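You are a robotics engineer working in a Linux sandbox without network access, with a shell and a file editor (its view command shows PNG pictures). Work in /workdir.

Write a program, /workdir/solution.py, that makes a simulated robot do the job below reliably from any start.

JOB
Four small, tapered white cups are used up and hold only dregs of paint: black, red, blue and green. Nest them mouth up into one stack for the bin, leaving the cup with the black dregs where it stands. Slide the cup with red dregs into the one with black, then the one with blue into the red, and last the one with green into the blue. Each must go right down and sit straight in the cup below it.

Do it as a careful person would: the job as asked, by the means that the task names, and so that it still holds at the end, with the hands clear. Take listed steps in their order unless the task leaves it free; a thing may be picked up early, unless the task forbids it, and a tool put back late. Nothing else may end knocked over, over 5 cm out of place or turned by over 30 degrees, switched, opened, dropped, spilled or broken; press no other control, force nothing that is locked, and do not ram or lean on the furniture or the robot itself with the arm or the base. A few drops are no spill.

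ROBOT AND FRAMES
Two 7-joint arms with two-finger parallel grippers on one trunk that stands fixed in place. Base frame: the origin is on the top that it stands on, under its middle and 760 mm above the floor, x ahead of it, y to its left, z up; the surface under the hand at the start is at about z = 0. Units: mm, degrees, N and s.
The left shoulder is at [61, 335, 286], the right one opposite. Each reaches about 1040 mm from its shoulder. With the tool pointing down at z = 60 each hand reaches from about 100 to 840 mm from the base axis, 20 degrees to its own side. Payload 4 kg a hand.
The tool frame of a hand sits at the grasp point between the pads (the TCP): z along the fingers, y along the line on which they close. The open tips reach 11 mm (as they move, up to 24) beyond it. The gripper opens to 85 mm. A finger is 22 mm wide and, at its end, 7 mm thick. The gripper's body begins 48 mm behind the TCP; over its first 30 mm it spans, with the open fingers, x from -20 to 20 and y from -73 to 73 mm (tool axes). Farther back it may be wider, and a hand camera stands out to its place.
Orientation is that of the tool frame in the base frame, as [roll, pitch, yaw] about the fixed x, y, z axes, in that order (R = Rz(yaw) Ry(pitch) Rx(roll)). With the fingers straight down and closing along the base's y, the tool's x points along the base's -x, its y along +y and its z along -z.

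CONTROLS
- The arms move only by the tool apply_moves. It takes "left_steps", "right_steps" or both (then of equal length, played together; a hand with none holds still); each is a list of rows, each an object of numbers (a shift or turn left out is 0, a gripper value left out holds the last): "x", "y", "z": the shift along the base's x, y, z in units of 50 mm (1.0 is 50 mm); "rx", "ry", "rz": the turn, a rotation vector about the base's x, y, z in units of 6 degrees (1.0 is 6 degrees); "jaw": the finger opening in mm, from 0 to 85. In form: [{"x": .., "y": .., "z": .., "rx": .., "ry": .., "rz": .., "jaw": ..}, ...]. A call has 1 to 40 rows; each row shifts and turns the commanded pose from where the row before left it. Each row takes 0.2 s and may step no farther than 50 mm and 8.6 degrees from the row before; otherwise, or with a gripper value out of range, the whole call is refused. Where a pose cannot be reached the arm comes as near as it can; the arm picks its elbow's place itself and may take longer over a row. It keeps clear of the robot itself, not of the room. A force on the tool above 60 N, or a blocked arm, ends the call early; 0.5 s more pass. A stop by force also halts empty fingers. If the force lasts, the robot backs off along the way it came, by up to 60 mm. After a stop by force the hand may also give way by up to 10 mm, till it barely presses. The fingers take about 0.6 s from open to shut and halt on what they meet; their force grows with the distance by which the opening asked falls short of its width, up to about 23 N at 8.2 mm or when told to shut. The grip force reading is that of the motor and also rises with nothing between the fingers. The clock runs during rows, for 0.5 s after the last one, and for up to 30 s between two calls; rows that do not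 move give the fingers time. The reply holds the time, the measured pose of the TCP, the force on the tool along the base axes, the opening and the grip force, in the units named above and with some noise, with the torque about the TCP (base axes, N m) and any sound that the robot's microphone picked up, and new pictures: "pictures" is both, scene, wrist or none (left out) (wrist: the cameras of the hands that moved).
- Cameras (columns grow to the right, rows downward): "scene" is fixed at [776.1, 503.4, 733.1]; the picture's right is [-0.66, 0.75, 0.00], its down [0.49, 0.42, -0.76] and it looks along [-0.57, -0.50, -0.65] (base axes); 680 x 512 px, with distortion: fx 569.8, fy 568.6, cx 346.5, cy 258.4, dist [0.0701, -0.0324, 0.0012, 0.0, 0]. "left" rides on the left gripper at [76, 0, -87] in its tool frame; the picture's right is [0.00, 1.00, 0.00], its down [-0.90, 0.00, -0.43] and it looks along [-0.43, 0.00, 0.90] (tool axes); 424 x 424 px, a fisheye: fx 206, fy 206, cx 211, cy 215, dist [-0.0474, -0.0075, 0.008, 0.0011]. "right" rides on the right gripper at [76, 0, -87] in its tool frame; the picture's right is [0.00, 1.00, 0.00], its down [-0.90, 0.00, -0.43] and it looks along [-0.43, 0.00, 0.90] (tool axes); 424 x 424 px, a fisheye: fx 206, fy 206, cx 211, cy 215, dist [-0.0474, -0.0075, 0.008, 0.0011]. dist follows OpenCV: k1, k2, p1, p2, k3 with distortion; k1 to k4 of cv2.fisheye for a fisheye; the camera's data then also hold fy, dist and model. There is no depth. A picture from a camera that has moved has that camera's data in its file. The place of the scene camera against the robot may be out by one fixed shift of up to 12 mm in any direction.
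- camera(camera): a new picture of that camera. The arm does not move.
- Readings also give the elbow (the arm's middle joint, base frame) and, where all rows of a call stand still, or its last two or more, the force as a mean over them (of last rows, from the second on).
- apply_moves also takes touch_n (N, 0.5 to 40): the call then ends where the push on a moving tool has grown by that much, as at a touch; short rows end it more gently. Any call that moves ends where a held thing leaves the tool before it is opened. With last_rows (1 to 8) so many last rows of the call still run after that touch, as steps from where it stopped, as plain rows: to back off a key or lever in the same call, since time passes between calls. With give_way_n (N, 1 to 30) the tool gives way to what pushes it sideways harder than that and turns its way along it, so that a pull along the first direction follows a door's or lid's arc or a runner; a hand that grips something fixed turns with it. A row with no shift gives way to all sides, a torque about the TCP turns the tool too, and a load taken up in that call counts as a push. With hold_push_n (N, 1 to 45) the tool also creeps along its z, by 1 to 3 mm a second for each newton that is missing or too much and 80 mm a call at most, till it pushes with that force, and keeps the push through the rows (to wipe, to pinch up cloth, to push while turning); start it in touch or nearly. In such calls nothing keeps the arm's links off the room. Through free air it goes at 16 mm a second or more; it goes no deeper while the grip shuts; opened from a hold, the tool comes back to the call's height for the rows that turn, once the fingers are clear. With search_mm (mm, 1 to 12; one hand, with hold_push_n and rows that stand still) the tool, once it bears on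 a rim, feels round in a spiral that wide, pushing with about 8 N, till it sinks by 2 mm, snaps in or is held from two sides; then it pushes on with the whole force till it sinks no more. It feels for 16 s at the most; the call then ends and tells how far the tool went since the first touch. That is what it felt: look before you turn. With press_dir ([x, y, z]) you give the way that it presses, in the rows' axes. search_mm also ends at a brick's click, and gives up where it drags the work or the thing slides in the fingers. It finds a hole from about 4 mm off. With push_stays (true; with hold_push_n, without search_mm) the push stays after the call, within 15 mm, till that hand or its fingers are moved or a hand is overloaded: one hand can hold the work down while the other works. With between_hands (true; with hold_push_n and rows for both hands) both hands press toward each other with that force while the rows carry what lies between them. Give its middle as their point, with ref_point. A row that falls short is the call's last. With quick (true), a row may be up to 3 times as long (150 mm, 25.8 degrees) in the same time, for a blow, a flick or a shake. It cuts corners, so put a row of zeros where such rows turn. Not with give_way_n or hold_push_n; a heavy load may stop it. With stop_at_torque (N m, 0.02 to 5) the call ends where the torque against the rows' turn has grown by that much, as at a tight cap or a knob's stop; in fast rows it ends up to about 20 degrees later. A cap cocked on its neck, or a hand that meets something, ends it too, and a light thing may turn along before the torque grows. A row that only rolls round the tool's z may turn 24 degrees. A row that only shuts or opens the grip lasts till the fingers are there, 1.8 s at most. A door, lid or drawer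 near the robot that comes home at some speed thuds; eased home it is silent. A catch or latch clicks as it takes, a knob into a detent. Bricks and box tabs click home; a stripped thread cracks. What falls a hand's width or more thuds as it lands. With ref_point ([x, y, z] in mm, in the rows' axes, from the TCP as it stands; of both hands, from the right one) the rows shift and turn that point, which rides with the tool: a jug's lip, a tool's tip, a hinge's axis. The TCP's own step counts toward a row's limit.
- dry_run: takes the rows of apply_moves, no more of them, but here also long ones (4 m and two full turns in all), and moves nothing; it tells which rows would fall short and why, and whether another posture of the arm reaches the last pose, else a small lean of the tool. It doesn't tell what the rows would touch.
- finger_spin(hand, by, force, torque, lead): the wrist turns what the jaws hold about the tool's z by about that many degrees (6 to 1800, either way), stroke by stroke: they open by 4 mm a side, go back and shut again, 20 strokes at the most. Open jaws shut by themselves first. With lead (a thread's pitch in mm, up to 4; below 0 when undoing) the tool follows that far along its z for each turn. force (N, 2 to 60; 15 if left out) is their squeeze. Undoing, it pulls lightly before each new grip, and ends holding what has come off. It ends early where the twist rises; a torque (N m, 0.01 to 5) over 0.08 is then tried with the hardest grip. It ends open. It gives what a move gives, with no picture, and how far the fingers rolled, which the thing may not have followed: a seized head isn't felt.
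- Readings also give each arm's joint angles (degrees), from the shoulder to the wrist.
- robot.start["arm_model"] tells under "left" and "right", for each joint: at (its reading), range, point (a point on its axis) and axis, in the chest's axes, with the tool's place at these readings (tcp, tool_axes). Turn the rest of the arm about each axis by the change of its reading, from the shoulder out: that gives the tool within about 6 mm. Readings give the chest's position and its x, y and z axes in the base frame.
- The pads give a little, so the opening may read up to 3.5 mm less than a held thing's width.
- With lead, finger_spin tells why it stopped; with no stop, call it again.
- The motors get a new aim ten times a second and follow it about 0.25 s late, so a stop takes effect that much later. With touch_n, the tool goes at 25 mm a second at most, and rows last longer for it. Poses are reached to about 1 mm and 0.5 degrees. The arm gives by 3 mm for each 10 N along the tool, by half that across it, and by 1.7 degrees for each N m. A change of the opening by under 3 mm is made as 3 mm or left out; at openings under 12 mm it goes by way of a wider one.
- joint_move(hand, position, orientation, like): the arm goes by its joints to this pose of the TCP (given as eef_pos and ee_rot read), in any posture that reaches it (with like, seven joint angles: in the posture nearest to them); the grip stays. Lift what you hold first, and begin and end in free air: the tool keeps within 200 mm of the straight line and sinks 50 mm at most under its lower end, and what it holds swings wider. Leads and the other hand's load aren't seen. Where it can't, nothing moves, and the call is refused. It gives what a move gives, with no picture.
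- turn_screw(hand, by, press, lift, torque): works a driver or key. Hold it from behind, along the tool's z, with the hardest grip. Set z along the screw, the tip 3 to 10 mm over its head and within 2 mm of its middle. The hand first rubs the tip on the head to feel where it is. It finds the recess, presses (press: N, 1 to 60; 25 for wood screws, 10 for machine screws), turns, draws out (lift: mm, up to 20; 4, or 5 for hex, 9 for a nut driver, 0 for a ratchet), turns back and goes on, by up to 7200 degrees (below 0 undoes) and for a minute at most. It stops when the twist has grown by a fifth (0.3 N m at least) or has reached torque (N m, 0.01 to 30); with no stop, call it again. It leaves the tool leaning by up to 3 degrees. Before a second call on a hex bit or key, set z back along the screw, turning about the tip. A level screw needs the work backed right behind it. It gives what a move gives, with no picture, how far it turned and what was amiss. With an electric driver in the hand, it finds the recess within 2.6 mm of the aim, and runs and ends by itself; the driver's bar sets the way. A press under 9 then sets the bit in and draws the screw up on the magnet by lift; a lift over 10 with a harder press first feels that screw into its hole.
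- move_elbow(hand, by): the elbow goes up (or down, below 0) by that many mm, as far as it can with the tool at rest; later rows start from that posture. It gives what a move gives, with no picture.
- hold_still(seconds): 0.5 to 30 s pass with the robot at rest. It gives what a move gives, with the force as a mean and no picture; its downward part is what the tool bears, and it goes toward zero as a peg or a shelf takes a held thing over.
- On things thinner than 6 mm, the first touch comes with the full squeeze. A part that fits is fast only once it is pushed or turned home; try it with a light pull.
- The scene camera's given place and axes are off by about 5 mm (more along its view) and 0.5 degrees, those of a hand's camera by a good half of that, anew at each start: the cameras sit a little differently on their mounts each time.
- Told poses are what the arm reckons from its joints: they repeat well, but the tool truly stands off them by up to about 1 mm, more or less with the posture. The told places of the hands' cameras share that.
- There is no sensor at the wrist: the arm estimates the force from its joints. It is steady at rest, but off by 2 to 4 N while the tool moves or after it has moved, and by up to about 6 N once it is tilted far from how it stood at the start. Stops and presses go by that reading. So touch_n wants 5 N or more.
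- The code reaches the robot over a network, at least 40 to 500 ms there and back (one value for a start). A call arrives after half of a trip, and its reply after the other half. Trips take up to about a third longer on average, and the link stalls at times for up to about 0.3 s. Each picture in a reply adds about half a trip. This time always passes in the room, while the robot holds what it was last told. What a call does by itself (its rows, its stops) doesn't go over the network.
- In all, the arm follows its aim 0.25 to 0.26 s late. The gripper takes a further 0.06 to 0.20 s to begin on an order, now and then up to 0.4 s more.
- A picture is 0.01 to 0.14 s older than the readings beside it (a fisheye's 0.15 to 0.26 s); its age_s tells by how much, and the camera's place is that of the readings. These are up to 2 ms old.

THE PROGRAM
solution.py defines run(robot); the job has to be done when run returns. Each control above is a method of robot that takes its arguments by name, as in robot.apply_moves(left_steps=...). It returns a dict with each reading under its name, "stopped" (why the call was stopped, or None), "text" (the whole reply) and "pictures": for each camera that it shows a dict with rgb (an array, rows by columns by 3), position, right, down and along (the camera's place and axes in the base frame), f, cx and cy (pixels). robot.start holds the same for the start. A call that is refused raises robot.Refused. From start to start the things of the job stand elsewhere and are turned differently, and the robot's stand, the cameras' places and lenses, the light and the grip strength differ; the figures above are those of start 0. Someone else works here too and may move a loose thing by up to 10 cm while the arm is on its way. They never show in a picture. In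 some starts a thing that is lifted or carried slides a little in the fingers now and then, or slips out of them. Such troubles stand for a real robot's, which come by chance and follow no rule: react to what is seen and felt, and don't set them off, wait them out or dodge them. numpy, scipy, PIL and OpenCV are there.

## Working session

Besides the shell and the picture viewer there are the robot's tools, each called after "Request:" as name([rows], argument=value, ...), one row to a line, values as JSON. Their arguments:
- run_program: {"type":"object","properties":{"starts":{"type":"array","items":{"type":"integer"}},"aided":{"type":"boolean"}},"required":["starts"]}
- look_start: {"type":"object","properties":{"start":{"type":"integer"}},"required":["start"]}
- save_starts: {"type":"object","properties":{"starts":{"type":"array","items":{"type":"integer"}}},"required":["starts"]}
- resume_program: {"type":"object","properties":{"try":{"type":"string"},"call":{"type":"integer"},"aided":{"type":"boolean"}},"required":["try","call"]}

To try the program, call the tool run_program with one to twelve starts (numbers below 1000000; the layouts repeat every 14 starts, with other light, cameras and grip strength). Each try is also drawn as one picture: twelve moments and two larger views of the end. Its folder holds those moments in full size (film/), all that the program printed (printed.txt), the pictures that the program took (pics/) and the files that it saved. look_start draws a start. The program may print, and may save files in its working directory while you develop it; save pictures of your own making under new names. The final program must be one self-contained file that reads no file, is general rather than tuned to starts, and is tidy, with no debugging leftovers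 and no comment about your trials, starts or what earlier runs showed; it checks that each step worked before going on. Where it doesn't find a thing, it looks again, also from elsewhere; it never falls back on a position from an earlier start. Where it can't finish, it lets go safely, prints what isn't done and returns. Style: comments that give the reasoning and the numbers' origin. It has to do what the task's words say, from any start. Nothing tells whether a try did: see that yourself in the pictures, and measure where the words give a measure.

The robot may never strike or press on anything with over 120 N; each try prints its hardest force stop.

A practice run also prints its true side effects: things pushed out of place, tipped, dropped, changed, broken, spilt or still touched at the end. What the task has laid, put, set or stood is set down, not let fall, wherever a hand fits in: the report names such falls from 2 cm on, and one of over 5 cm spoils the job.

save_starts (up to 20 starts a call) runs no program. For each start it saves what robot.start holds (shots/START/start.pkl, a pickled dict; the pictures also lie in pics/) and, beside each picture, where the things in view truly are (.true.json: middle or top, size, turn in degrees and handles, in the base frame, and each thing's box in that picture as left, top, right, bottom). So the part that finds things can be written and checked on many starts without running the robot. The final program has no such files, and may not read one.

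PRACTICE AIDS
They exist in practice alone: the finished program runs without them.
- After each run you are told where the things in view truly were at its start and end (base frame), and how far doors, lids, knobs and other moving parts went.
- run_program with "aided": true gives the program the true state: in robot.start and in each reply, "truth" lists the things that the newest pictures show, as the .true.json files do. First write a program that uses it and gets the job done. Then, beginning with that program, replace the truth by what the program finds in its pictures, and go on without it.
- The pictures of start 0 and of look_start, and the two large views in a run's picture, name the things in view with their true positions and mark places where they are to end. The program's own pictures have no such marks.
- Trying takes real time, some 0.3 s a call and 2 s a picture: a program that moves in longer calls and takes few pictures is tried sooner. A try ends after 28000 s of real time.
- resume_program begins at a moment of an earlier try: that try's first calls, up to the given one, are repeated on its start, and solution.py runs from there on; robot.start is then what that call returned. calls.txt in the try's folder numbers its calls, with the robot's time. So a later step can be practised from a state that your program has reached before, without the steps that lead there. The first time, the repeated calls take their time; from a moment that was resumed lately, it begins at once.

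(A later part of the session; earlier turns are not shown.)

```bash
cd /workdir; cat dev/build.sh; wc -l dev/*.py; cat dev/vision.py
```

```text
#!/bin/bash
# build.sh            -> logged program;  build.sh SEED kinds...  -> with injected faults
cd /workdir
cat dev/vision.py dev/ctl.py dev/log.py > solution.py
if [ -n "$1" ]; then s=$1; shift; cat dev/fault.py >> solution.py; echo "SEED = $s; KINDS = '$*'.split()" >> solution.py; fi
python3 -c "import solution"
   91 dev/aided.py
   43 dev/base.py
  448 dev/ctl.py
   47 dev/fault.py
   12 dev/list.py
   74 dev/log.py
   10 dev/mont.py
   17 dev/sum.py
   22 dev/t1.py
   23 dev/t2.py
   25 dev/t3.py
   20 dev/t4.py
   39 dev/t5.py
   18 dev/v0.py
   15 dev/v1.py
  199 dev/vision.py
  190 dev/vision2.py
 1293 total
import cv2
import numpy as np
from scipy.optimize import least_squares
from scipy.spatial.transform import Rotation

UP = np.array([0.0, 0.0, 1.0])

# The cups, as measured in the pictures and between the fingers (mm).
HEIGHT = 58.0        # foot to top of the rim
BEAD = 57.0          # foot to the middle of the rolled rim, the bright ring that is seen
RIM_R = 27.2         # radius of that ring
DREGS_Z = 6.0        # foot to the surface of the paint
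DREGS_R = 18.0


def unit(v):
    return v / np.linalg.norm(v, axis=-1, keepdims=True)


def plane_axes(axis):
    """Two unit vectors square to axis and to each other."""
    a = unit(np.cross([0.0, 1.0, 0.0] if abs(axis[1]) < 0.9 else [1.0, 0.0, 0.0], axis))
    return a, np.cross(axis, a)


def spokes(axis, n):
    """n unit vectors round axis."""
    a, b = plane_axes(axis)
    t = np.arange(n) * 2 * np.pi / n
    return np.outer(np.cos(t), a) + np.outer(np.sin(t), b)


class View:
    """A fisheye picture with its camera; mount is the camera's shift and turn on its mount."""

    def __init__(self, picture, mount):
        self.picture = picture
        told = np.array([picture["right"], picture["down"], picture["along"]], float)
        self.eye = np.array(picture["position"], float) + mount[:3] @ told
        self.axes = Rotation.from_rotvec(mount[3:], degrees=True).as_matrix() @ told

    def pixels(self, points):
        """Where points of the base frame show, and whether they lie in the lit circle."""
        p = self.picture
        q = (np.asarray(points, float) - self.eye) @ self.axes.T
        r = np.hypot(q[..., 0], q[..., 1]) + 1e-9
        t = np.arctan2(r, q[..., 2])
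        scale = t * np.polyval([*p["dist"][::-1], 1.0], t * t) / r
        uv = np.stack([p["f"] * scale * q[..., 0] + p["cx"], p["fy"] * scale * q[..., 1] + p["cy"]], -1)
        size = np.array(p["rgb"].shape[1::-1])
        return uv, (t < 1.05) & (uv > 1).all(-1) & (uv < size - 2).all(-1)

    def colours(self, points):
        """The picture's RGB at points (an array of shape (rows, columns, 3)); NaN outside it."""
        uv, inside = self.pixels(points)
        rgb = cv2.remap(self.picture["rgb"].astype(np.float32), uv.astype(np.float32), None, cv2.INTER_CUBIC)
        rgb[~inside] = np.nan
        return rgb

    def greys(self, points):
        return self.colours(points).mean(-1)

    def onto(self, points, origin, axis):
        """Slides points along their lines of sight onto a plane."""
        rays = points - self.eye
        return self.eye + rays * (((origin - self.eye) @ axis) / (rays @ axis))[..., None]

    def mm_per_pixel(self, point):
        return np.linalg.norm(point - self.eye) / self.picture["f"]


def bright_line(inner, crest, outer, white):
    """How much crest looks like a thin bright line. A plain edge has one bright side, so the weaker side counts most."""
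    rise, fall = crest - inner, crest - outer
    line = 0.75 * np.minimum(rise, fall) + 0.25 * np.minimum(np.maximum(rise, fall), 0.15 * white)
    return np.nan_to_num(np.where(crest > 0.6 * white, line / white, 0.0))


def trace_rim(view, centre, axis, reach, hidden=None):
    """Finds the rim along 72 spokes, as the sharpest bright line within reach of where it is expected.

    Returns the points (on the expected plane), their spokes and the line's contrast, 0 where unseen.
    """
    step = 0.25
    gap = int(round(max(1.6, 1.6 * view.mm_per_pixel(centre)) / step))
    offsets = np.arange(-int(reach / step) - gap, int(reach / step) + gap + 1) * step
    fan = spokes(axis, 216)
    points = centre + fan[:, None] * (RIM_R + offsets)[None, :, None]
    grey = view.greys(points)
    if hidden is not None:
        grey[hidden(points)] = np.nan
    grey = np.roll(grey, 1, 0).reshape(72, 3, -1).mean(1)
    grey = cv2.GaussianBlur(grey, (7, 1), 1.5)
    crest, inner, outer = grey[:, gap:-gap], grey[:, :-2 * gap], grey[:, 2 * gap:]
    white = np.nanpercentile(crest, 80) if np.isfinite(crest).any() else 255.0
    line = bright_line(inner, crest, outer, white)
    best = line.argmax(1)
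    fan = fan[::3]
    contrast = line.max(1) * (best > 0) * (best < line.shape[1] - 1)
    return centre + fan * (RIM_R + offsets[gap:-gap][best])[:, None], fan, contrast


def fit_rim(view, centre, axis=UP, reach=6.0, hidden=None, free_radius=True):
    """Fits the rim's circle on a known plane: (centre, radius, share of the circle seen on it)."""
    a, b = plane_axes(axis)
    centre, radius, share = np.array(centre, float), RIM_R, 0.0
    near = max(0.7, 0.6 * view.mm_per_pixel(centre))
    for width in (reach, 3.0, 2.5):
        points, fan, contrast = trace_rim(view, centre, axis, width, hidden)
        weight = np.clip(contrast / 0.03, 0, 1)
        offset = np.linalg.norm(points - centre, axis=1) - RIM_R
        design = np.c_[fan @ a, fan @ b, np.ones(len(fan))]
        stiff = np.diag([1e-3, 1e-3, 0.5 if free_radius else 30.0])
        # Start from the shift that most spokes agree with, so that stains cannot pull the fit.
        grid = np.arange(-width, width + 0.1, 0.5)
        trial = np.array([(x, y, 0.0) for x in grid for y in grid])
        votes = np.exp(-((offset - trial @ design.T) / (1.5 * near)) ** 2) @ weight
        fit = trial[votes.argmax()]
        for _ in range(6):
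            w = weight * np.clip(1 - ((offset - design @ fit) / (2.5 * near)) ** 2, 0, 1) ** 2
            fit = np.linalg.solve(design.T @ (design * w[:, None]) + stiff, design.T @ (w * offset))
        centre, radius = centre + fit[0] * a + fit[1] * b, RIM_R + fit[2]
        share = np.mean((np.abs(offset - design @ fit) < near) & (contrast > 0.012))
    return centre, radius, share


def dregs_colour(view, rim, axis=UP):
    """Names the paint seen through the mouth at rim: a colour, "none", or None if the floor is hidden."""
    floor = rim - axis * (BEAD - DREGS_Z)
    disc = floor + spokes(axis, 36)[:, None] * (np.sqrt(np.linspace(0.02, 0.75, 14)) * DREGS_R)[None, :, None]
    margin = 2.5 + 1.5 * view.mm_per_pixel(rim)
    seen = np.linalg.norm(view.onto(disc, rim, axis) - rim, axis=-1) < RIM_R - margin
    paint = view.colours(disc)[seen]
    paint = paint[np.isfinite(paint).all(-1)]
    if len(paint) < 0.2 * seen.size:
        return None
    # The white rim takes out the camera's colour cast and brightness.
    ring = view.colours(rim + spokes(axis, 72)[None] * RIM_R)[0]
    rgb = np.median(paint, 0) / np.nanpercentile(ring, 70, axis=0)
    _, second, first = np.sort(rgb)
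    if not second < 0.36:
        return "none"
    return ("red", "green", "blue")[rgb.argmax()] if first - second > 0.035 else "black"


def ring_candidates(view, z, most=10):
    """Places on the plane at height z where the picture best resembles a rim."""
    cell = 1.5
    steps = np.arange(-1.0, 1.0, cell / min(1.1 * (view.eye[2] - z), 340.0))
    steps = (np.arange(len(steps)) - len(steps) // 2) * cell
    plane = np.stack([*np.meshgrid(view.eye[0] + steps, view.eye[1] + steps, indexing="ij"),
                      np.full((len(steps),) * 2, z)], -1)
    grey = cv2.GaussianBlur(view.greys(plane), (3, 3), 0.5)
    white = np.nanpercentile(grey, 70)
    gap = max(2.5, 1.9 * view.mm_per_pixel(plane[len(steps) // 2, len(steps) // 2]))

    def shifted(image, v):
        move = np.float32([[1, 0, -v[1] / cell], [0, 1, -v[0] / cell]])
        return cv2.warpAffine(image, move, image.shape, borderValue=np.nan)

    score = np.zeros_like(grey)
    for spoke in spokes(UP, 32):
        line = bright_line(shifted(grey, -gap * spoke), grey, shifted(grey, gap * spoke), white)
        line = np.clip(line / 0.05, 0, 1).astype(np.float32)
        # The ring may look a little larger or smaller than it is.
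        score += np.nan_to_num(np.fmax.reduce([shifted(line, spoke * (RIM_R + d)) for d in (-1.0, 0.3, 1.6)])) / 32
    peaks = np.argwhere((score == cv2.dilate(score, np.ones((15, 15), np.uint8))) & (score > 0.25))
    peaks = sorted(peaks, key=lambda p: -score[tuple(p)])[:most]
    return [plane[tuple(p)] for p in peaks]


def dregs_lean(view, rim):
    """How far a cup seen from straight above leans (degrees): its paint then lies off the rim's middle."""
    floor = rim - UP * (BEAD - DREGS_Z)
    steps = np.arange(-26.0, 26.1, 0.5)
    grid = np.stack([*np.meshgrid(steps, steps), np.zeros((len(steps),) * 2)], -1)
    grey, off = view.greys(floor + grid), np.linalg.norm(grid, axis=-1)
    paint, wall = np.nanmedian(grey[off < 10]), np.nanmedian(grey[(off > 22) & (off < 26)])
    middle = grid[(grey < (paint + wall) / 2) & (off < 26)].mean(0)
    return np.degrees(np.arctan2(np.linalg.norm(middle), BEAD - DREGS_Z))


def fit_mount(sightings):
    """The camera's shift and turn on its mount, from rims sighted in several poses.

    A sighting is (name, view, rim as it appears there, rim as it is known to be or None).
    Sightings of one name show one rim, whose place on the table is solved for as well.
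    """
    guess = {name: rim for name, _, rim, known in sightings if known is None}
    # The mounts are told to be off by about 3 mm, more along the view, and 0.3 degrees.
    spread = np.array([3.0, 3.0, 4.0, 0.3, 0.3, 0.3])

    def misses(x):
        rims = {name: guess[name] + [*x[6 + 2 * i:8 + 2 * i], 0.0] for i, name in enumerate(guess)}
        off = [View(view.picture, x[:6]).pixels(rims.get(name, known))[0] - view.pixels(rim)[0]
               for name, view, rim, known in sightings]
        return np.r_[np.concatenate(off) / 0.5, x[:6] / spread]  # a rim's middle is good to half a pixel

    return least_squares(misses, np.zeros(6 + 2 * len(guess)), loss="soft_l1", f_scale=2.0).x[:6]
```

```bash
cd /workdir; cat dev/ctl.py
```

```text
ORDER = ("black", "red", "blue", "green")
PITCH = 26.0         # rim to rim of two cups that are nested right down
SEATED = (18.0, 31.5)
LEAN = 7.0
PINCH_R = 23.3
PINCH_DEPTH = 20.0
TIP = 24.0
JAW_READY = 22.0
HOVER = 36.0
SHOULDER = {"left": np.array([61.0, 335.0, 286.0]), "right": np.array([61.0, -335.0, 286.0])}
CAMERA_AHEAD = 76.0
HEADINGS = range(-90, 91, 10)
LOOKOUTS = ((150, 0), (150, -150), (260, -150), (260, 0), (260, 150), (150, 150))
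PLATE = np.array([[-121.0, -29.0, -100.0], [73.0, 29.0, 100.0]])
HAND = np.array([(0, s * y, z, r) for s in (-1, 1) for y, z, r in
                 ((13, 14, 12), (18, -3, 14), (27, -22, 20), (37, -42, 21), (46, -61, 21))]
                + [(0, 0, -88, 45), (76, 0, -87, 28), (-50, 0, -105, 32), (0, 0, -150, 48), (60, 0, -165, 45),
                   (0, 0, -220, 48)], float)


class Trouble(Exception):
    pass


def turn(axis, degrees):
    return Rotation.from_rotvec(np.asarray(axis, float) * degrees, degrees=True).as_matrix()


def facing(heading):
    return turn(UP, heading) @ np.diag([1.0, -1.0, -1.0])


def heading_of(rot):
    return np.degrees(np.arctan2(rot[1, 0], rot[0, 0]))


def level(v):
    return v * [1.0, 1.0, 0.0]


def apart(a, b):
    return np.linalg.norm(level(a - b), axis=-1)


def pinch_pose(rim, heading, wall):
    out = wall * facing(heading)[:, 1]
    rot = turn(np.cross(UP, out), LEAN) @ facing(heading)
    return rim + (HEIGHT - BEAD) * UP + PINCH_R * out + (PINCH_DEPTH - TIP) * rot[:, 2], rot


def overhead_pose(rim, heading):
    rot = facing(heading)
    return rim + 70.0 * UP - CAMERA_AHEAD * rot[:, 0], rot


def pillar_gap(points, foot, radius, top):
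    side, over = apart(points, foot) - radius, points[:, 2] - top
    return np.hypot(np.maximum(side, 0), np.maximum(over, 0)) + np.minimum(np.maximum(side, over), 0)


def clearance(pos, rot, rims):
    c = pos + HAND[:, :3] @ rot.T
    gaps = [np.linalg.norm(c - np.clip(c, *PLATE), axis=1), pillar_gap(c, 0, 48, 45), c[:, 2] + 10,
            np.hypot(c[:, 0] + 5 + 0.25 * (c[:, 2] - 100), c[:, 1]) - 22]
    gaps += [pillar_gap(c, shoulder, 55, 340) for shoulder in SHOULDER.values()]
    gaps += [pillar_gap(c, rim, RIM_R + 1, rim[2] + 1) for rim in rims]
    return (np.min(gaps, 0) - HAND[:, 3]).min()


def in_reach(side, pos, rot):
    wrist = pos - 310.0 * rot[:, 2] - SHOULDER[side]
    twist = (heading_of(rot) - np.degrees(np.arctan2(wrist[1], wrist[0])) + 180) % 360 - 180
    return 262 < np.linalg.norm(wrist) < 705 and abs(twist) < 140


def best_pose(side, poses, rims):
    """The pose that this arm reaches with the most room, as (merit, position, rotation)."""
    def merit(pos, rot):
        if not in_reach(side, pos, rot):
            return -np.inf
        return min(clearance(pos, rot, rims), 25.0) - 0.05 * abs(heading_of(rot))
    return max(((merit(*pose), *pose) for pose in poses), key=lambda rated: rated[0])


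def stacked_z(colour):
    return BEAD + PITCH * ORDER.index(colour)


def sight(view, heights):
    """The cups whose rims may lie at these heights, as (colour, view, rim, misfit)."""
    found = []
    for z in heights:
        for guess in ring_candidates(view, z):
            rim, radius, share = fit_rim(view, guess, reach=4.0)
            colour = dregs_colour(view, rim)
            if share > 0.55 and colour in ORDER:
                found.append((colour, view, rim, abs(radius - RIM_R - 0.3) - share))
    return found


class Arm:
    def __init__(self, robot, side):
        self.robot, self.side, self.reply = robot, side, robot.start
        self.mount, self.sightings = np.zeros(6), []
        self.pos, self.rot = self.measured()

    def reading(self, name):
        return self.reply[f"{self.side}_{name}"]

    def measured(self):
        return (np.array(self.reading("eef_pos"), float),
                Rotation.from_euler("xyz", self.reading("ee_rot"), degrees=True).as_matrix())

    def play(self, rows, **options):
        self.reply = self.robot.apply_moves(**{f"{self.side}_steps": rows}, **options)
        if self.reply["stopped"]:
            self.pos, self.rot = self.measured()
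        return self.reply["stopped"]

    def move(self, pos, rot=None, speed=150.0, jaw=None, **options):
        pos, rot = np.array(pos, float), self.rot if rot is None else rot
        # The turn goes round the vertical the way that keeps the heading off 180 degrees.
        swing = heading_of(rot) - heading_of(self.rot)
        if abs(swing) > 120 and abs(heading_of(self.rot)) < 100:
            stopped = self.move((self.pos + pos) / 2, turn(UP, swing / 2) @ self.rot, speed, jaw, **options)
            if stopped:
                return stopped
        shift, spin = pos - self.pos, Rotation.from_matrix(rot @ self.rot.T).as_rotvec(degrees=True)
        count = int(max(np.ceil(np.linalg.norm(shift) / (0.2 * speed)), np.ceil(np.linalg.norm(spin) / 8.0), 1))
        row = dict(zip(("x", "y", "z", "rx", "ry", "rz"), map(float, np.r_[shift / 50, spin / 6] / count)))
        if jaw is not None:
            row["jaw"] = jaw
        self.pos, self.rot = pos, rot
        rows = [row] * count + [{}]
        for first in range(0, len(rows), 40):
            if self.play(rows[first:first + 40], **options):
                break
        return self.reply["stopped"]

    def go(self, pos, rot=None, **options):
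        """A move through free air: it has to arrive."""
        stopped = self.move(pos, rot, **options)
        if stopped and "left the tool" in stopped and not self.holding():
            stopped = self.move(pos, rot, **options)
        if stopped or np.linalg.norm(self.measured()[0] - pos) > 5:
            self.pos, self.rot = self.measured()
            raise Trouble(f"the {self.side} arm did not get through")

    def rise(self, z, **options):
        if self.pos[2] < z:
            self.go([*self.pos[:2], z], **options)

    def jaws(self, opening):
        self.play([{"jaw": opening}, {}])

    def holding(self):
        return 3.0 < self.reading("opening") < 10.0

    def look(self):
        return View(self.robot.camera(camera=self.side)["pictures"][self.side], self.mount)

    def calibrate(self, sightings):
        self.sightings += sightings
        if self.sightings:
            self.mount = fit_mount(self.sightings)


class Hold:
    """A cup pinched by its wall."""

    def __init__(self, arm, colour, wall):
        self.arm, self.colour, self.wall, self.slide = arm, colour, wall, 0.0
        pos, rot = pinch_pose(np.zeros(3), 0, wall)
        self.place = -pos @ rot
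        self.origin, self.sound = self.rim(), False

    def learn(self):
        arm, colour = self.arm, self.colour
        view = arm.look()
        seen, _, share = fit_rim(view, self.rim())
        if share < 0.25:
            raise Trouble(f"the {colour} cup is not in the fingers as it should be")
        arm.calibrate([(None, view, seen, self.rim())])
        pos, rot = arm.measured()
        self.seen = (fit_rim(View(view.picture, arm.mount), self.rim())[0] - pos) @ rot
        self.sound = True

    def rim(self):
        pos, rot = self.arm.measured()
        return pos + rot @ (self.place + [0.0, 0.0, self.slide])

    def check(self):
        if not self.arm.holding():
            raise Trouble(f"the {self.colour} cup slipped out")
        view = self.arm.look()
        pos, rot = self.arm.measured()
        first = pos + rot @ self.seen
        fits = [fit_rim(view, first + slide * rot[:, 2], reach=4.0) for slide in (0.0, 5.0, 10.0, 15.0)]
        seen, _, share = max(fits, key=lambda fit: fit[2])
        ways = np.c_[rot[:, 2], unit(view.eye - seen)]
        along = np.linalg.lstsq(ways, seen - first, rcond=None)[0]
        self.slide = along[0]
        self.miss, self.share = np.linalg.norm(first + ways @ along - seen), share
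        if share < 0.25 or self.miss > 4.0:
            self.sound = False
            raise Trouble(f"the {self.colour} cup has turned in the fingers")
        return view

    def hides(self, view):
        rim = self.rim()
        slices = [(rim - d * UP, RIM_R + 3 - 0.15 * d) for d in np.linspace(0, BEAD, 8)]
        return lambda points: np.any([apart(view.onto(points, at, UP), at) < r for at, r in slices], 0)


class Job:
    def __init__(self, robot):
        self.robot = robot
        self.arms = {side: Arm(robot, side) for side in SHOULDER}
        self.arm = None
        self.hold = None
        self.rims = {}
        self.top = "black"
        self.proved = None
        self.heights = {BEAD}

    def ceiling(self):
        return max([rim[2] for rim in self.rims.values()] + [stacked_z(self.top)])

    def park(self, arm):
        arm.rise(self.ceiling() + 120)
        arm.go([420.0, np.sign(SHOULDER[arm.side][1]) * 400.0, 340.0])

    def take_up(self, side):
        self.park(self.arms["left" if side == "right" else "right"])
        arm = self.arm = self.arms[side]
        if abs(heading_of(arm.rot)) > 135:
            way = -np.sign(arm.reading("joint angles")[6] * self.robot.start["arm_model"][side]["axis"][6][2])
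            arm.go([420, arm.pos[1], 340], facing(180 + way * 90))
        arm.go([*LOOKOUTS[0], 310], facing(0), jaw=85)
        if arm.sightings:
            return
        views = [arm.look()]
        for y, heading in ((60, -60), (-60, 60)):
            arm.go([170, y, self.ceiling() + 153], facing(heading))
            views.append(arm.look())
        found = [cup for view in views for cup in sight(view, self.heights)]
        self.note(found)
        arm.calibrate([(colour, view, rim, None) for colour, view, rim, _ in found
                       if colour in self.rims and np.linalg.norm(rim - self.rims[colour]) < 18])
        if not self.note([cup for view in views for cup in sight(View(view.picture, arm.mount), self.heights)]):
            self.survey()

    def note(self, found):
        """Takes over what was seen, and tells whether that accounts for all four cups."""
        self.rims, top = {}, None
        for colour in ORDER:
            heights = (BEAD,) if top else (BEAD, stacked_z(colour))
            fits = [cup for cup in found if cup[0] == colour and cup[2][2] in heights]
            if fits:
                self.rims[colour] = min(fits, key=lambda cup: cup[3])[2]
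                if self.rims[colour][2] == stacked_z(colour):
                    top = self.top = colour
        known = [*self.rims, self.hold and self.hold.colour]
        return bool(top) and all(colour in known for colour in ORDER[ORDER.index(top):])

    def survey(self):
        arm, found = self.arm, []
        z = self.ceiling() + 120 if self.hold else 310.0
        arm.rise(self.ceiling() + 120)
        for x, y in LOOKOUTS:
            arm.go([x, y, z], arm.rot if self.hold else facing(0))
            found += sight(arm.look(), self.heights)
            if self.note(found):
                break

    def plan(self, colour):
        if colour not in self.rims or self.top not in self.rims:
            raise Trouble(f"the {colour if self.top in self.rims else self.top} cup is not to be seen")
        others = [rim for name, rim in self.rims.items() if name != colour]
        goal = self.rims[self.top] + (colour != self.top) * PITCH * UP

        def merit(side, wall):
            pick = best_pose(side, [pinch_pose(self.rims[colour], h, wall) for h in HEADINGS], others)
            put = best_pose(side, [pinch_pose(goal, h, wall) for h in HEADINGS], [])
            return min(pick[0], put[0]) + 8.0 * (side == self.arm.side), side, wall, heading_of(pick[2])
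        score, side, wall, heading = max(merit(side, wall) for side in SHOULDER for wall in (-1, 1))
        if score < 0:
            raise Trouble(f"neither hand has room to take the {colour} cup")
        return side, wall, heading

    def pinch(self, colour):
        side, wall, heading = self.plan(colour)
        if side != self.arm.side:
            self.take_up(side)
            side, wall, heading = self.plan(colour)
        arm, rim = self.arm, self.rims[colour]
        pos, rot = pinch_pose(rim, heading, wall)
        arm.rise(self.ceiling() + 50)
        arm.go([*pos[:2], max(self.ceiling() + 50, 135)], rot, jaw=JAW_READY)
        for _ in range(3):
            arm.go(pos - HOVER * rot[:, 2])
            view = arm.look()
            seen, _, share = fit_rim(view, rim, reach=8)
            if share < 0.45 or dregs_colour(view, seen) not in (colour, None):
                raise Trouble(f"the {colour} cup is no longer where it was")
            rim, moved = seen, apart(seen, rim)
            pos, rot = pinch_pose(rim, heading, wall)
            if moved < 3.0:
                break
        self.rims[colour] = rim
        arm.go(pos - HOVER * rot[:, 2])
        if arm.move(pos, touch_n=7) and np.linalg.norm(arm.pos - pos) > 3:
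            raise Trouble(f"a finger met something above the {colour} cup")
        arm.jaws(0)
        if not arm.holding():
            raise Trouble(f"the fingers missed the {colour} cup")
        self.hold = Hold(arm, colour, wall)
        del self.rims[colour]
        self.heights.add(stacked_z(colour))
        self.hold.learn()

    def carry(self, goal):
        arm, hold = self.arm, self.hold
        rim = hold.rim()
        from_plate = level(rim - np.clip(rim, *PLATE))
        if np.linalg.norm(from_plate) < 40 and rim[2] < BEAD + 5:
            arm.go(arm.pos + 6 * UP, speed=50)
            arm.go(arm.pos + 40 * unit(from_plate) - from_plate, speed=50)
        way = np.linspace(hold.rim(), goal, 30)
        z = self.ceiling()
        if apart(way, np.clip(way, *PLATE)).min() < 35:
            z = max(z, PLATE[1, 2])
        over = level(goal) + (z + HEIGHT + PINCH_DEPTH + 3) * UP
        _, pos, rot = best_pose(arm.side, [pinch_pose(over, h, hold.wall) for h in HEADINGS], [])
        arm.rise(pos[2], speed=100)
        if not arm.holding():
            raise Trouble(f"the {hold.colour} cup slipped out")
        arm.go(pos, rot, speed=100)

    def aim(self):
        arm, hold = self.arm, self.hold
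        for _ in range(3):
            view = hold.check()
            top, _, share = fit_rim(view, self.rims[self.top], hidden=hold.hides(view), free_radius=False)
            if share < 0.25:
                raise Trouble("the stack is no longer where it was")
            self.rims[self.top] = top
            off = level(top - hold.rim())
            arm.go(arm.pos + off, speed=50)
            if np.linalg.norm(off) < 3.0:
                return
        raise Trouble(f"the {hold.colour} cup would not line up with the stack")

    def seat(self):
        arm, hold = self.arm, self.hold
        z = stacked_z(hold.colour)
        for _ in range(3):
            arm.move(arm.pos + (z - 8 - hold.rim()[2]) * UP, speed=20, touch_n=6)
            if not 4.0 < hold.rim()[2] - z < 25.0:
                break
        hold.check()
        if abs(hold.rim()[2] - z) > 6.0:
            hold.sound = False
            raise Trouble(f"the {hold.colour} cup did not go right down")
        arm.move(arm.pos - 4.5 * UP, speed=10)
        arm.move(arm.pos + 3.5 * UP, speed=10)
        self.rims.pop(self.top, None)
        self.top = hold.colour
        self.let_go(z)

    def set_down(self):
        arm, hold = self.arm, self.hold
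        steps = np.arange(-90.0, 91.0, 15.0)
        spots = [level(hold.origin) + [x, y, BEAD] for x in steps for y in steps]

        def merit(spot):
            room = min([apart(spot, rim) for rim in self.rims.values()] + [45 + apart(spot, np.clip(spot, *PLATE)), 85])
            reached = in_reach(arm.side, *pinch_pose(spot, 0, hold.wall)) and 100 < spot[0] < 270
            return room - 0.1 * apart(spot, hold.origin) - 1000 * (not reached)
        self.carry(max(spots, key=merit))
        arm.go(arm.pos + (BEAD + PINCH_DEPTH + 5 - hold.rim()[2] - hold.slide) * UP, speed=100)
        arm.move(arm.pos + (BEAD - 6 - hold.rim()[2]) * UP, speed=20, touch_n=6)
        self.let_go(BEAD)

    def let_go(self, z):
        arm, hold, self.hold = self.arm, self.hold, None
        self.rims[hold.colour] = np.array([*hold.rim()[:2], z])
        arm.jaws(JAW_READY)
        arm.go(arm.pos - 45 * arm.rot[:, 2], speed=60)

    def inspect(self):
        arm, colour = self.arm, self.top
        if colour not in self.rims:
            raise Trouble("the stack is not to be seen")
        _, pos, rot = best_pose(arm.side, [overhead_pose(self.rims[colour], h) for h in HEADINGS], [])
        arm.rise(pos[2])
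        arm.go(pos, rot)
        view = arm.look()
        rim, radius, share = fit_rim(view, self.rims[colour])
        if share < 0.7 or dregs_colour(view, rim) != colour:
            raise Trouble(f"the {colour} cup is not seen on top of the stack")
        self.rims[colour] = rim
        too_high = (view.eye - rim)[2] * (1 - RIM_R / radius)
        return colour == "black" or (dregs_lean(view, rim) < 4.0 and too_high < 7.0)

    def work(self):
        if self.arm is None:
            self.take_up("right")
        while self.proved != ORDER[-1]:
            if self.top != self.proved and not self.hold:
                if self.inspect():
                    self.proved = self.top
                else:
                    self.pinch(self.top)
                    self.seat()
                continue
            if not self.hold:
                self.pinch(ORDER[ORDER.index(self.top) + 1])
            if self.top not in self.rims:
                raise Trouble("the stack is not to be seen")
            self.carry(self.rims[self.top])
            self.aim()
            self.seat()

    def recover(self):
        arm = self.arm
        arm.play([{}] * 3)
        if not arm.holding():
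            self.hold = None
            arm.jaws(max(JAW_READY, arm.reading("opening")))
        self.survey()
        if self.hold and not self.hold.sound:
            self.set_down()


def run(robot):
    job = Job(robot)
    for attempt in range(6):
        try:
            if attempt:
                job.recover()
            job.work()
            break
        except Trouble as trouble:
            print("TROUBLE", trouble)
    job.arm.go(job.arm.pos + [60, 0, 60])
```

```bash
cd /workdir; cat dev/log.py; echo ------; cat dev/fault.py; echo ------; cat dev/sum.py; ls runs | tail -30
```

```text
# ---- development logging ----
import pickle as _pk, sys as _sys, traceback as _tb
_run = run
_lines = []
_depth = [0]
def print(*a):
    _lines.append(' '.join(str(x) for x in a))
def _f(x):
    if isinstance(x, np.ndarray): return str(x.round(1))
    if isinstance(x, (float, np.floating)): return '%.2f' % x
    if isinstance(x, (tuple, list)): return '(' + ' '.join(_f(v) for v in x) + ')'
    if isinstance(x, dict): return '{' + ' '.join('%s %s' % (k, _f(v)) for k, v in x.items()) + '}'
    return str(x)[:40]
def _spy(owner, name, show, callers=None):
    f = owner[name] if isinstance(owner, dict) else getattr(owner, name, None)
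    if f is None: return
    def g(*a, **k):
        who = _sys._getframe(1).f_code.co_name
        r = None
        try:
            r = f(*a, **k)
            return r
        finally:
            if callers is None or who in callers:
                try: _lines.append('%s.%s %s' % (who, name, _f(show(a, r))))
                except Exception as e: _lines.append('%s.%s ?' % (who, name))
    if isinstance(owner, dict): owner[name] = g
    else: setattr(owner, name, g)
_spy(globals(), 'fit_rim', lambda a, r: r, ('pinch', 'seat', 'inspect', 'aim', 'hover'))
_spy(Job, 'inspect', lambda a, r: r)
_spy(globals(), 'dregs_lean', lambda a, r: r)
_spy(Arm, 'calibrate', lambda a, r: a[0].mount)
_spy(Hold, 'check', lambda a, r: dict(slide=a[0].slide, miss=a[0].miss, share=a[0].share, rim=a[0].rim(), F=a[0].arm.reading('force'), op=a[0].arm.reading('opening')))
_spy(Job, 'plan', lambda a, r: (a[1], r))
_spy(Job, 'survey', lambda a, r: a[0].rims)
_spy(Job, 'take_up', lambda a, r: a[0].rims)
_spy(Job, 'let_go', lambda a, r: a[1])
_spy(Arm, 'move', lambda a, r: (a[0].measured()[0], a[0].reading('force')), ('seat', 'press'))
class _Spy:
    def __init__(s, r):
        s._r, s.start, s.Refused, s.n, s.k, s.last, s.prev = r, r.start, r.Refused, 0, 0, r.start, None
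    def _note(s, r):
        s.k += 1
        if r.get('truth'):
            c = [(tuple(int(v) for v in t['centre']), t['tilt']) for t in r['truth'] if t['name'] in ('small cup', 'black paint cup')]
            if c != s.prev:
                same = s.prev is not None and len(c) == len(s.prev)
                _lines.append('      #%d t%.1f T %s' % (s.k, r.get('t', 0), ' '.join('.' if same and x == s.prev[i] else '%d,%d,%d/%d' % (*x[0], x[1]) for i, x in enumerate(c))))
            s.prev = c
        if r.get('stopped'): _lines.append('      #%d STOP %s' % (s.k, r['stopped'][11:80]))
        snd = [l for l in r['text'].split('\n') if 'sound' in l.lower()]
        if snd: _lines.append('      #%d SOUND %s' % (s.k, snd))
    def camera(s, camera):
        r = s._r.camera(camera=camera); s.n += 1; s._note(r)
        _pk.dump(dict(pic=r['pictures'][camera], truth=r.get('truth'), hand=camera, call=s.k, last={k: v for k, v in s.last.items() if k not in ('pictures', 'truth')}), open('p%02d_%s.pkl' % (s.n, camera), 'wb'))
        _lines.append('      #%d pic %d' % (s.k, s.n))
        return r
    def __getattr__(s, name):
        f = getattr(s._r, name)
        def g(**kw):
            r = f(**kw); s._note(r)
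            if name != 'dry_run': s.last = r
            return r
        return g
def run(robot):
    np.set_printoptions(suppress=True, precision=1, linewidth=200)
    try:
        _run(_Spy(robot))
    except Exception:
        _lines.append('EXC ' + _tb.format_exc())
    finally:
        open('log.txt', 'w').write('\n'.join(_lines) + '\n')
------


# ---- development: injected faults ----
import os as _os
_work = _run
def _faulty(robot):
    rng = np.random.default_rng(int(abs(robot.start['pictures']['scene']['position']).sum() * 1000) + SEED)
    kind = rng.choice(KINDS); nth = int(rng.integers(1, 4))
    print('FAULT', kind, nth)
    count = dict(carry=0, pinch=0)
    carry, pinch, go = Job.carry, Job.pinch, Arm.go
    def drop(arm, pos, rot, frac):
        rot = arm.rot if rot is None else rot
        shift = np.array(pos) - arm.pos
        n = max(int(np.ceil(np.linalg.norm(shift) / 20)), 1); k = int(frac * n)
        spin = Rotation.from_matrix(rot @ arm.rot.T).as_rotvec(degrees=True)
        n = max(n, int(np.abs(spin).max() / 8) + 1)
        rows = [dict(zip(("x", "y", "z", "rx", "ry", "rz"), map(float, np.r_[shift / 50, spin / 6] / n))) for _ in range(n)] + [{} for _ in range(6)]
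        rows[k]['jaw'] = 16; rows[k + 4]['jaw'] = 0
        arm.pos, arm.rot = np.array(pos, float), rot
        arm.play(rows)
    def my_carry(job, goal):
        count['carry'] += 1
        if count['carry'] == nth and kind in ('lift', 'way', 'over'):
            def my_go(arm, pos, rot=None, **o):
                lifting = pos[2] - arm.pos[2] > 30
                if (kind == 'lift' and lifting) or (kind == 'way' and rot is not None):
                    Arm.go = go
                    return drop(arm, pos, rot, rng.uniform(0.1, 0.8))
                go(arm, pos, rot, **o)
                if kind == 'over' and rot is not None:
                    Arm.go = go
                    drop(arm, arm.pos, None, 0)
            Arm.go = my_go
        if count['carry'] == nth and kind == 'stack':
            a = rng.uniform(0, 6.3); d = rng.uniform(8, 70)
            job.rims[job.top] = goal = goal + [d * np.cos(a), d * np.sin(a), 0]; print('FAULT shift', d)
        carry(job, goal)
    def my_pinch(job, colour):
        count['pinch'] += 1
        if count['pinch'] == nth and kind == 'cup':
            a = rng.uniform(0, 6.3); d = rng.uniform(8, 60)
            job.rims[colour] = job.rims[colour] + [d * abs(np.cos(a)), d * np.sin(a), 0]; print('FAULT shift', d)
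        pinch(job, colour)
    Job.carry, Job.pinch = my_carry, my_pinch
    _work(robot)
_run = _faulty
------
import sys,glob,re
for run in sorted(sum([glob.glob(f'runs/{a}*') for a in sys.argv[1:]],[]),key=lambda r:(r[:8],int(r.split('start')[1]))):
    try: L=open(run+'/log.txt').read().split('\n')
    except Exception: print(run,'no log'); continue
    sl=[float(l.split()[2]) for l in L if '.check {' in l]
    ev=[l.strip()[:110] for l in L if 'TROUBLE' in l or 'FAULT' in l or 'EXC' in l or 'SOUND' in l or 'left the tool' in l or 'Not done' in l or 'again' in l]
    tops=[l.split()[1] for l in L if re.match(r'\w+\.seat ',l)]
    lean=[l.split()[1] for l in L if 'dregs_lean' in l]
    plans=[l.split(' ',1)[1] for l in L if '.plan ' in l]
    print(run[5:],'maxslide',max(sl or [0]),'tops',*tops,'lean',*lean,''.join(plans).replace('.00','').replace('right','R').replace('left','L'))
    for e in ev: print('     ',e)
    state=[]
    for l in L:
        if ' T ' in l:
            c=l.split(' T ')[1].split()
            state=[state[i] if x=='.' else x for i,x in enumerate(c)]
    if ev: print('      end',*state)
013_start18
013_start19
013_start20
013_start21
013_start22
013_start23
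013_start24
013_start25
013_start26
013_start27
014_start28
014_start29
014_start30
014_start31
014_start32
014_start33
014_start34
014_start35
015_start40
015_start41
015_start42
015_start43
015_start44
015_start45
015_start46
015_start47
015_start48
015_start49
015_start50
015_start51
```

```bash
cd /workdir; cp dev/ctl.py dev/ctl_v15.py; cp dev/vision.py dev/vision_v15.py; dev/build.sh 1 cup stack; tail -2 solution.py
```

```text
_run = _faulty
SEED = 1; KINDS = 'cup stack'.split()
```

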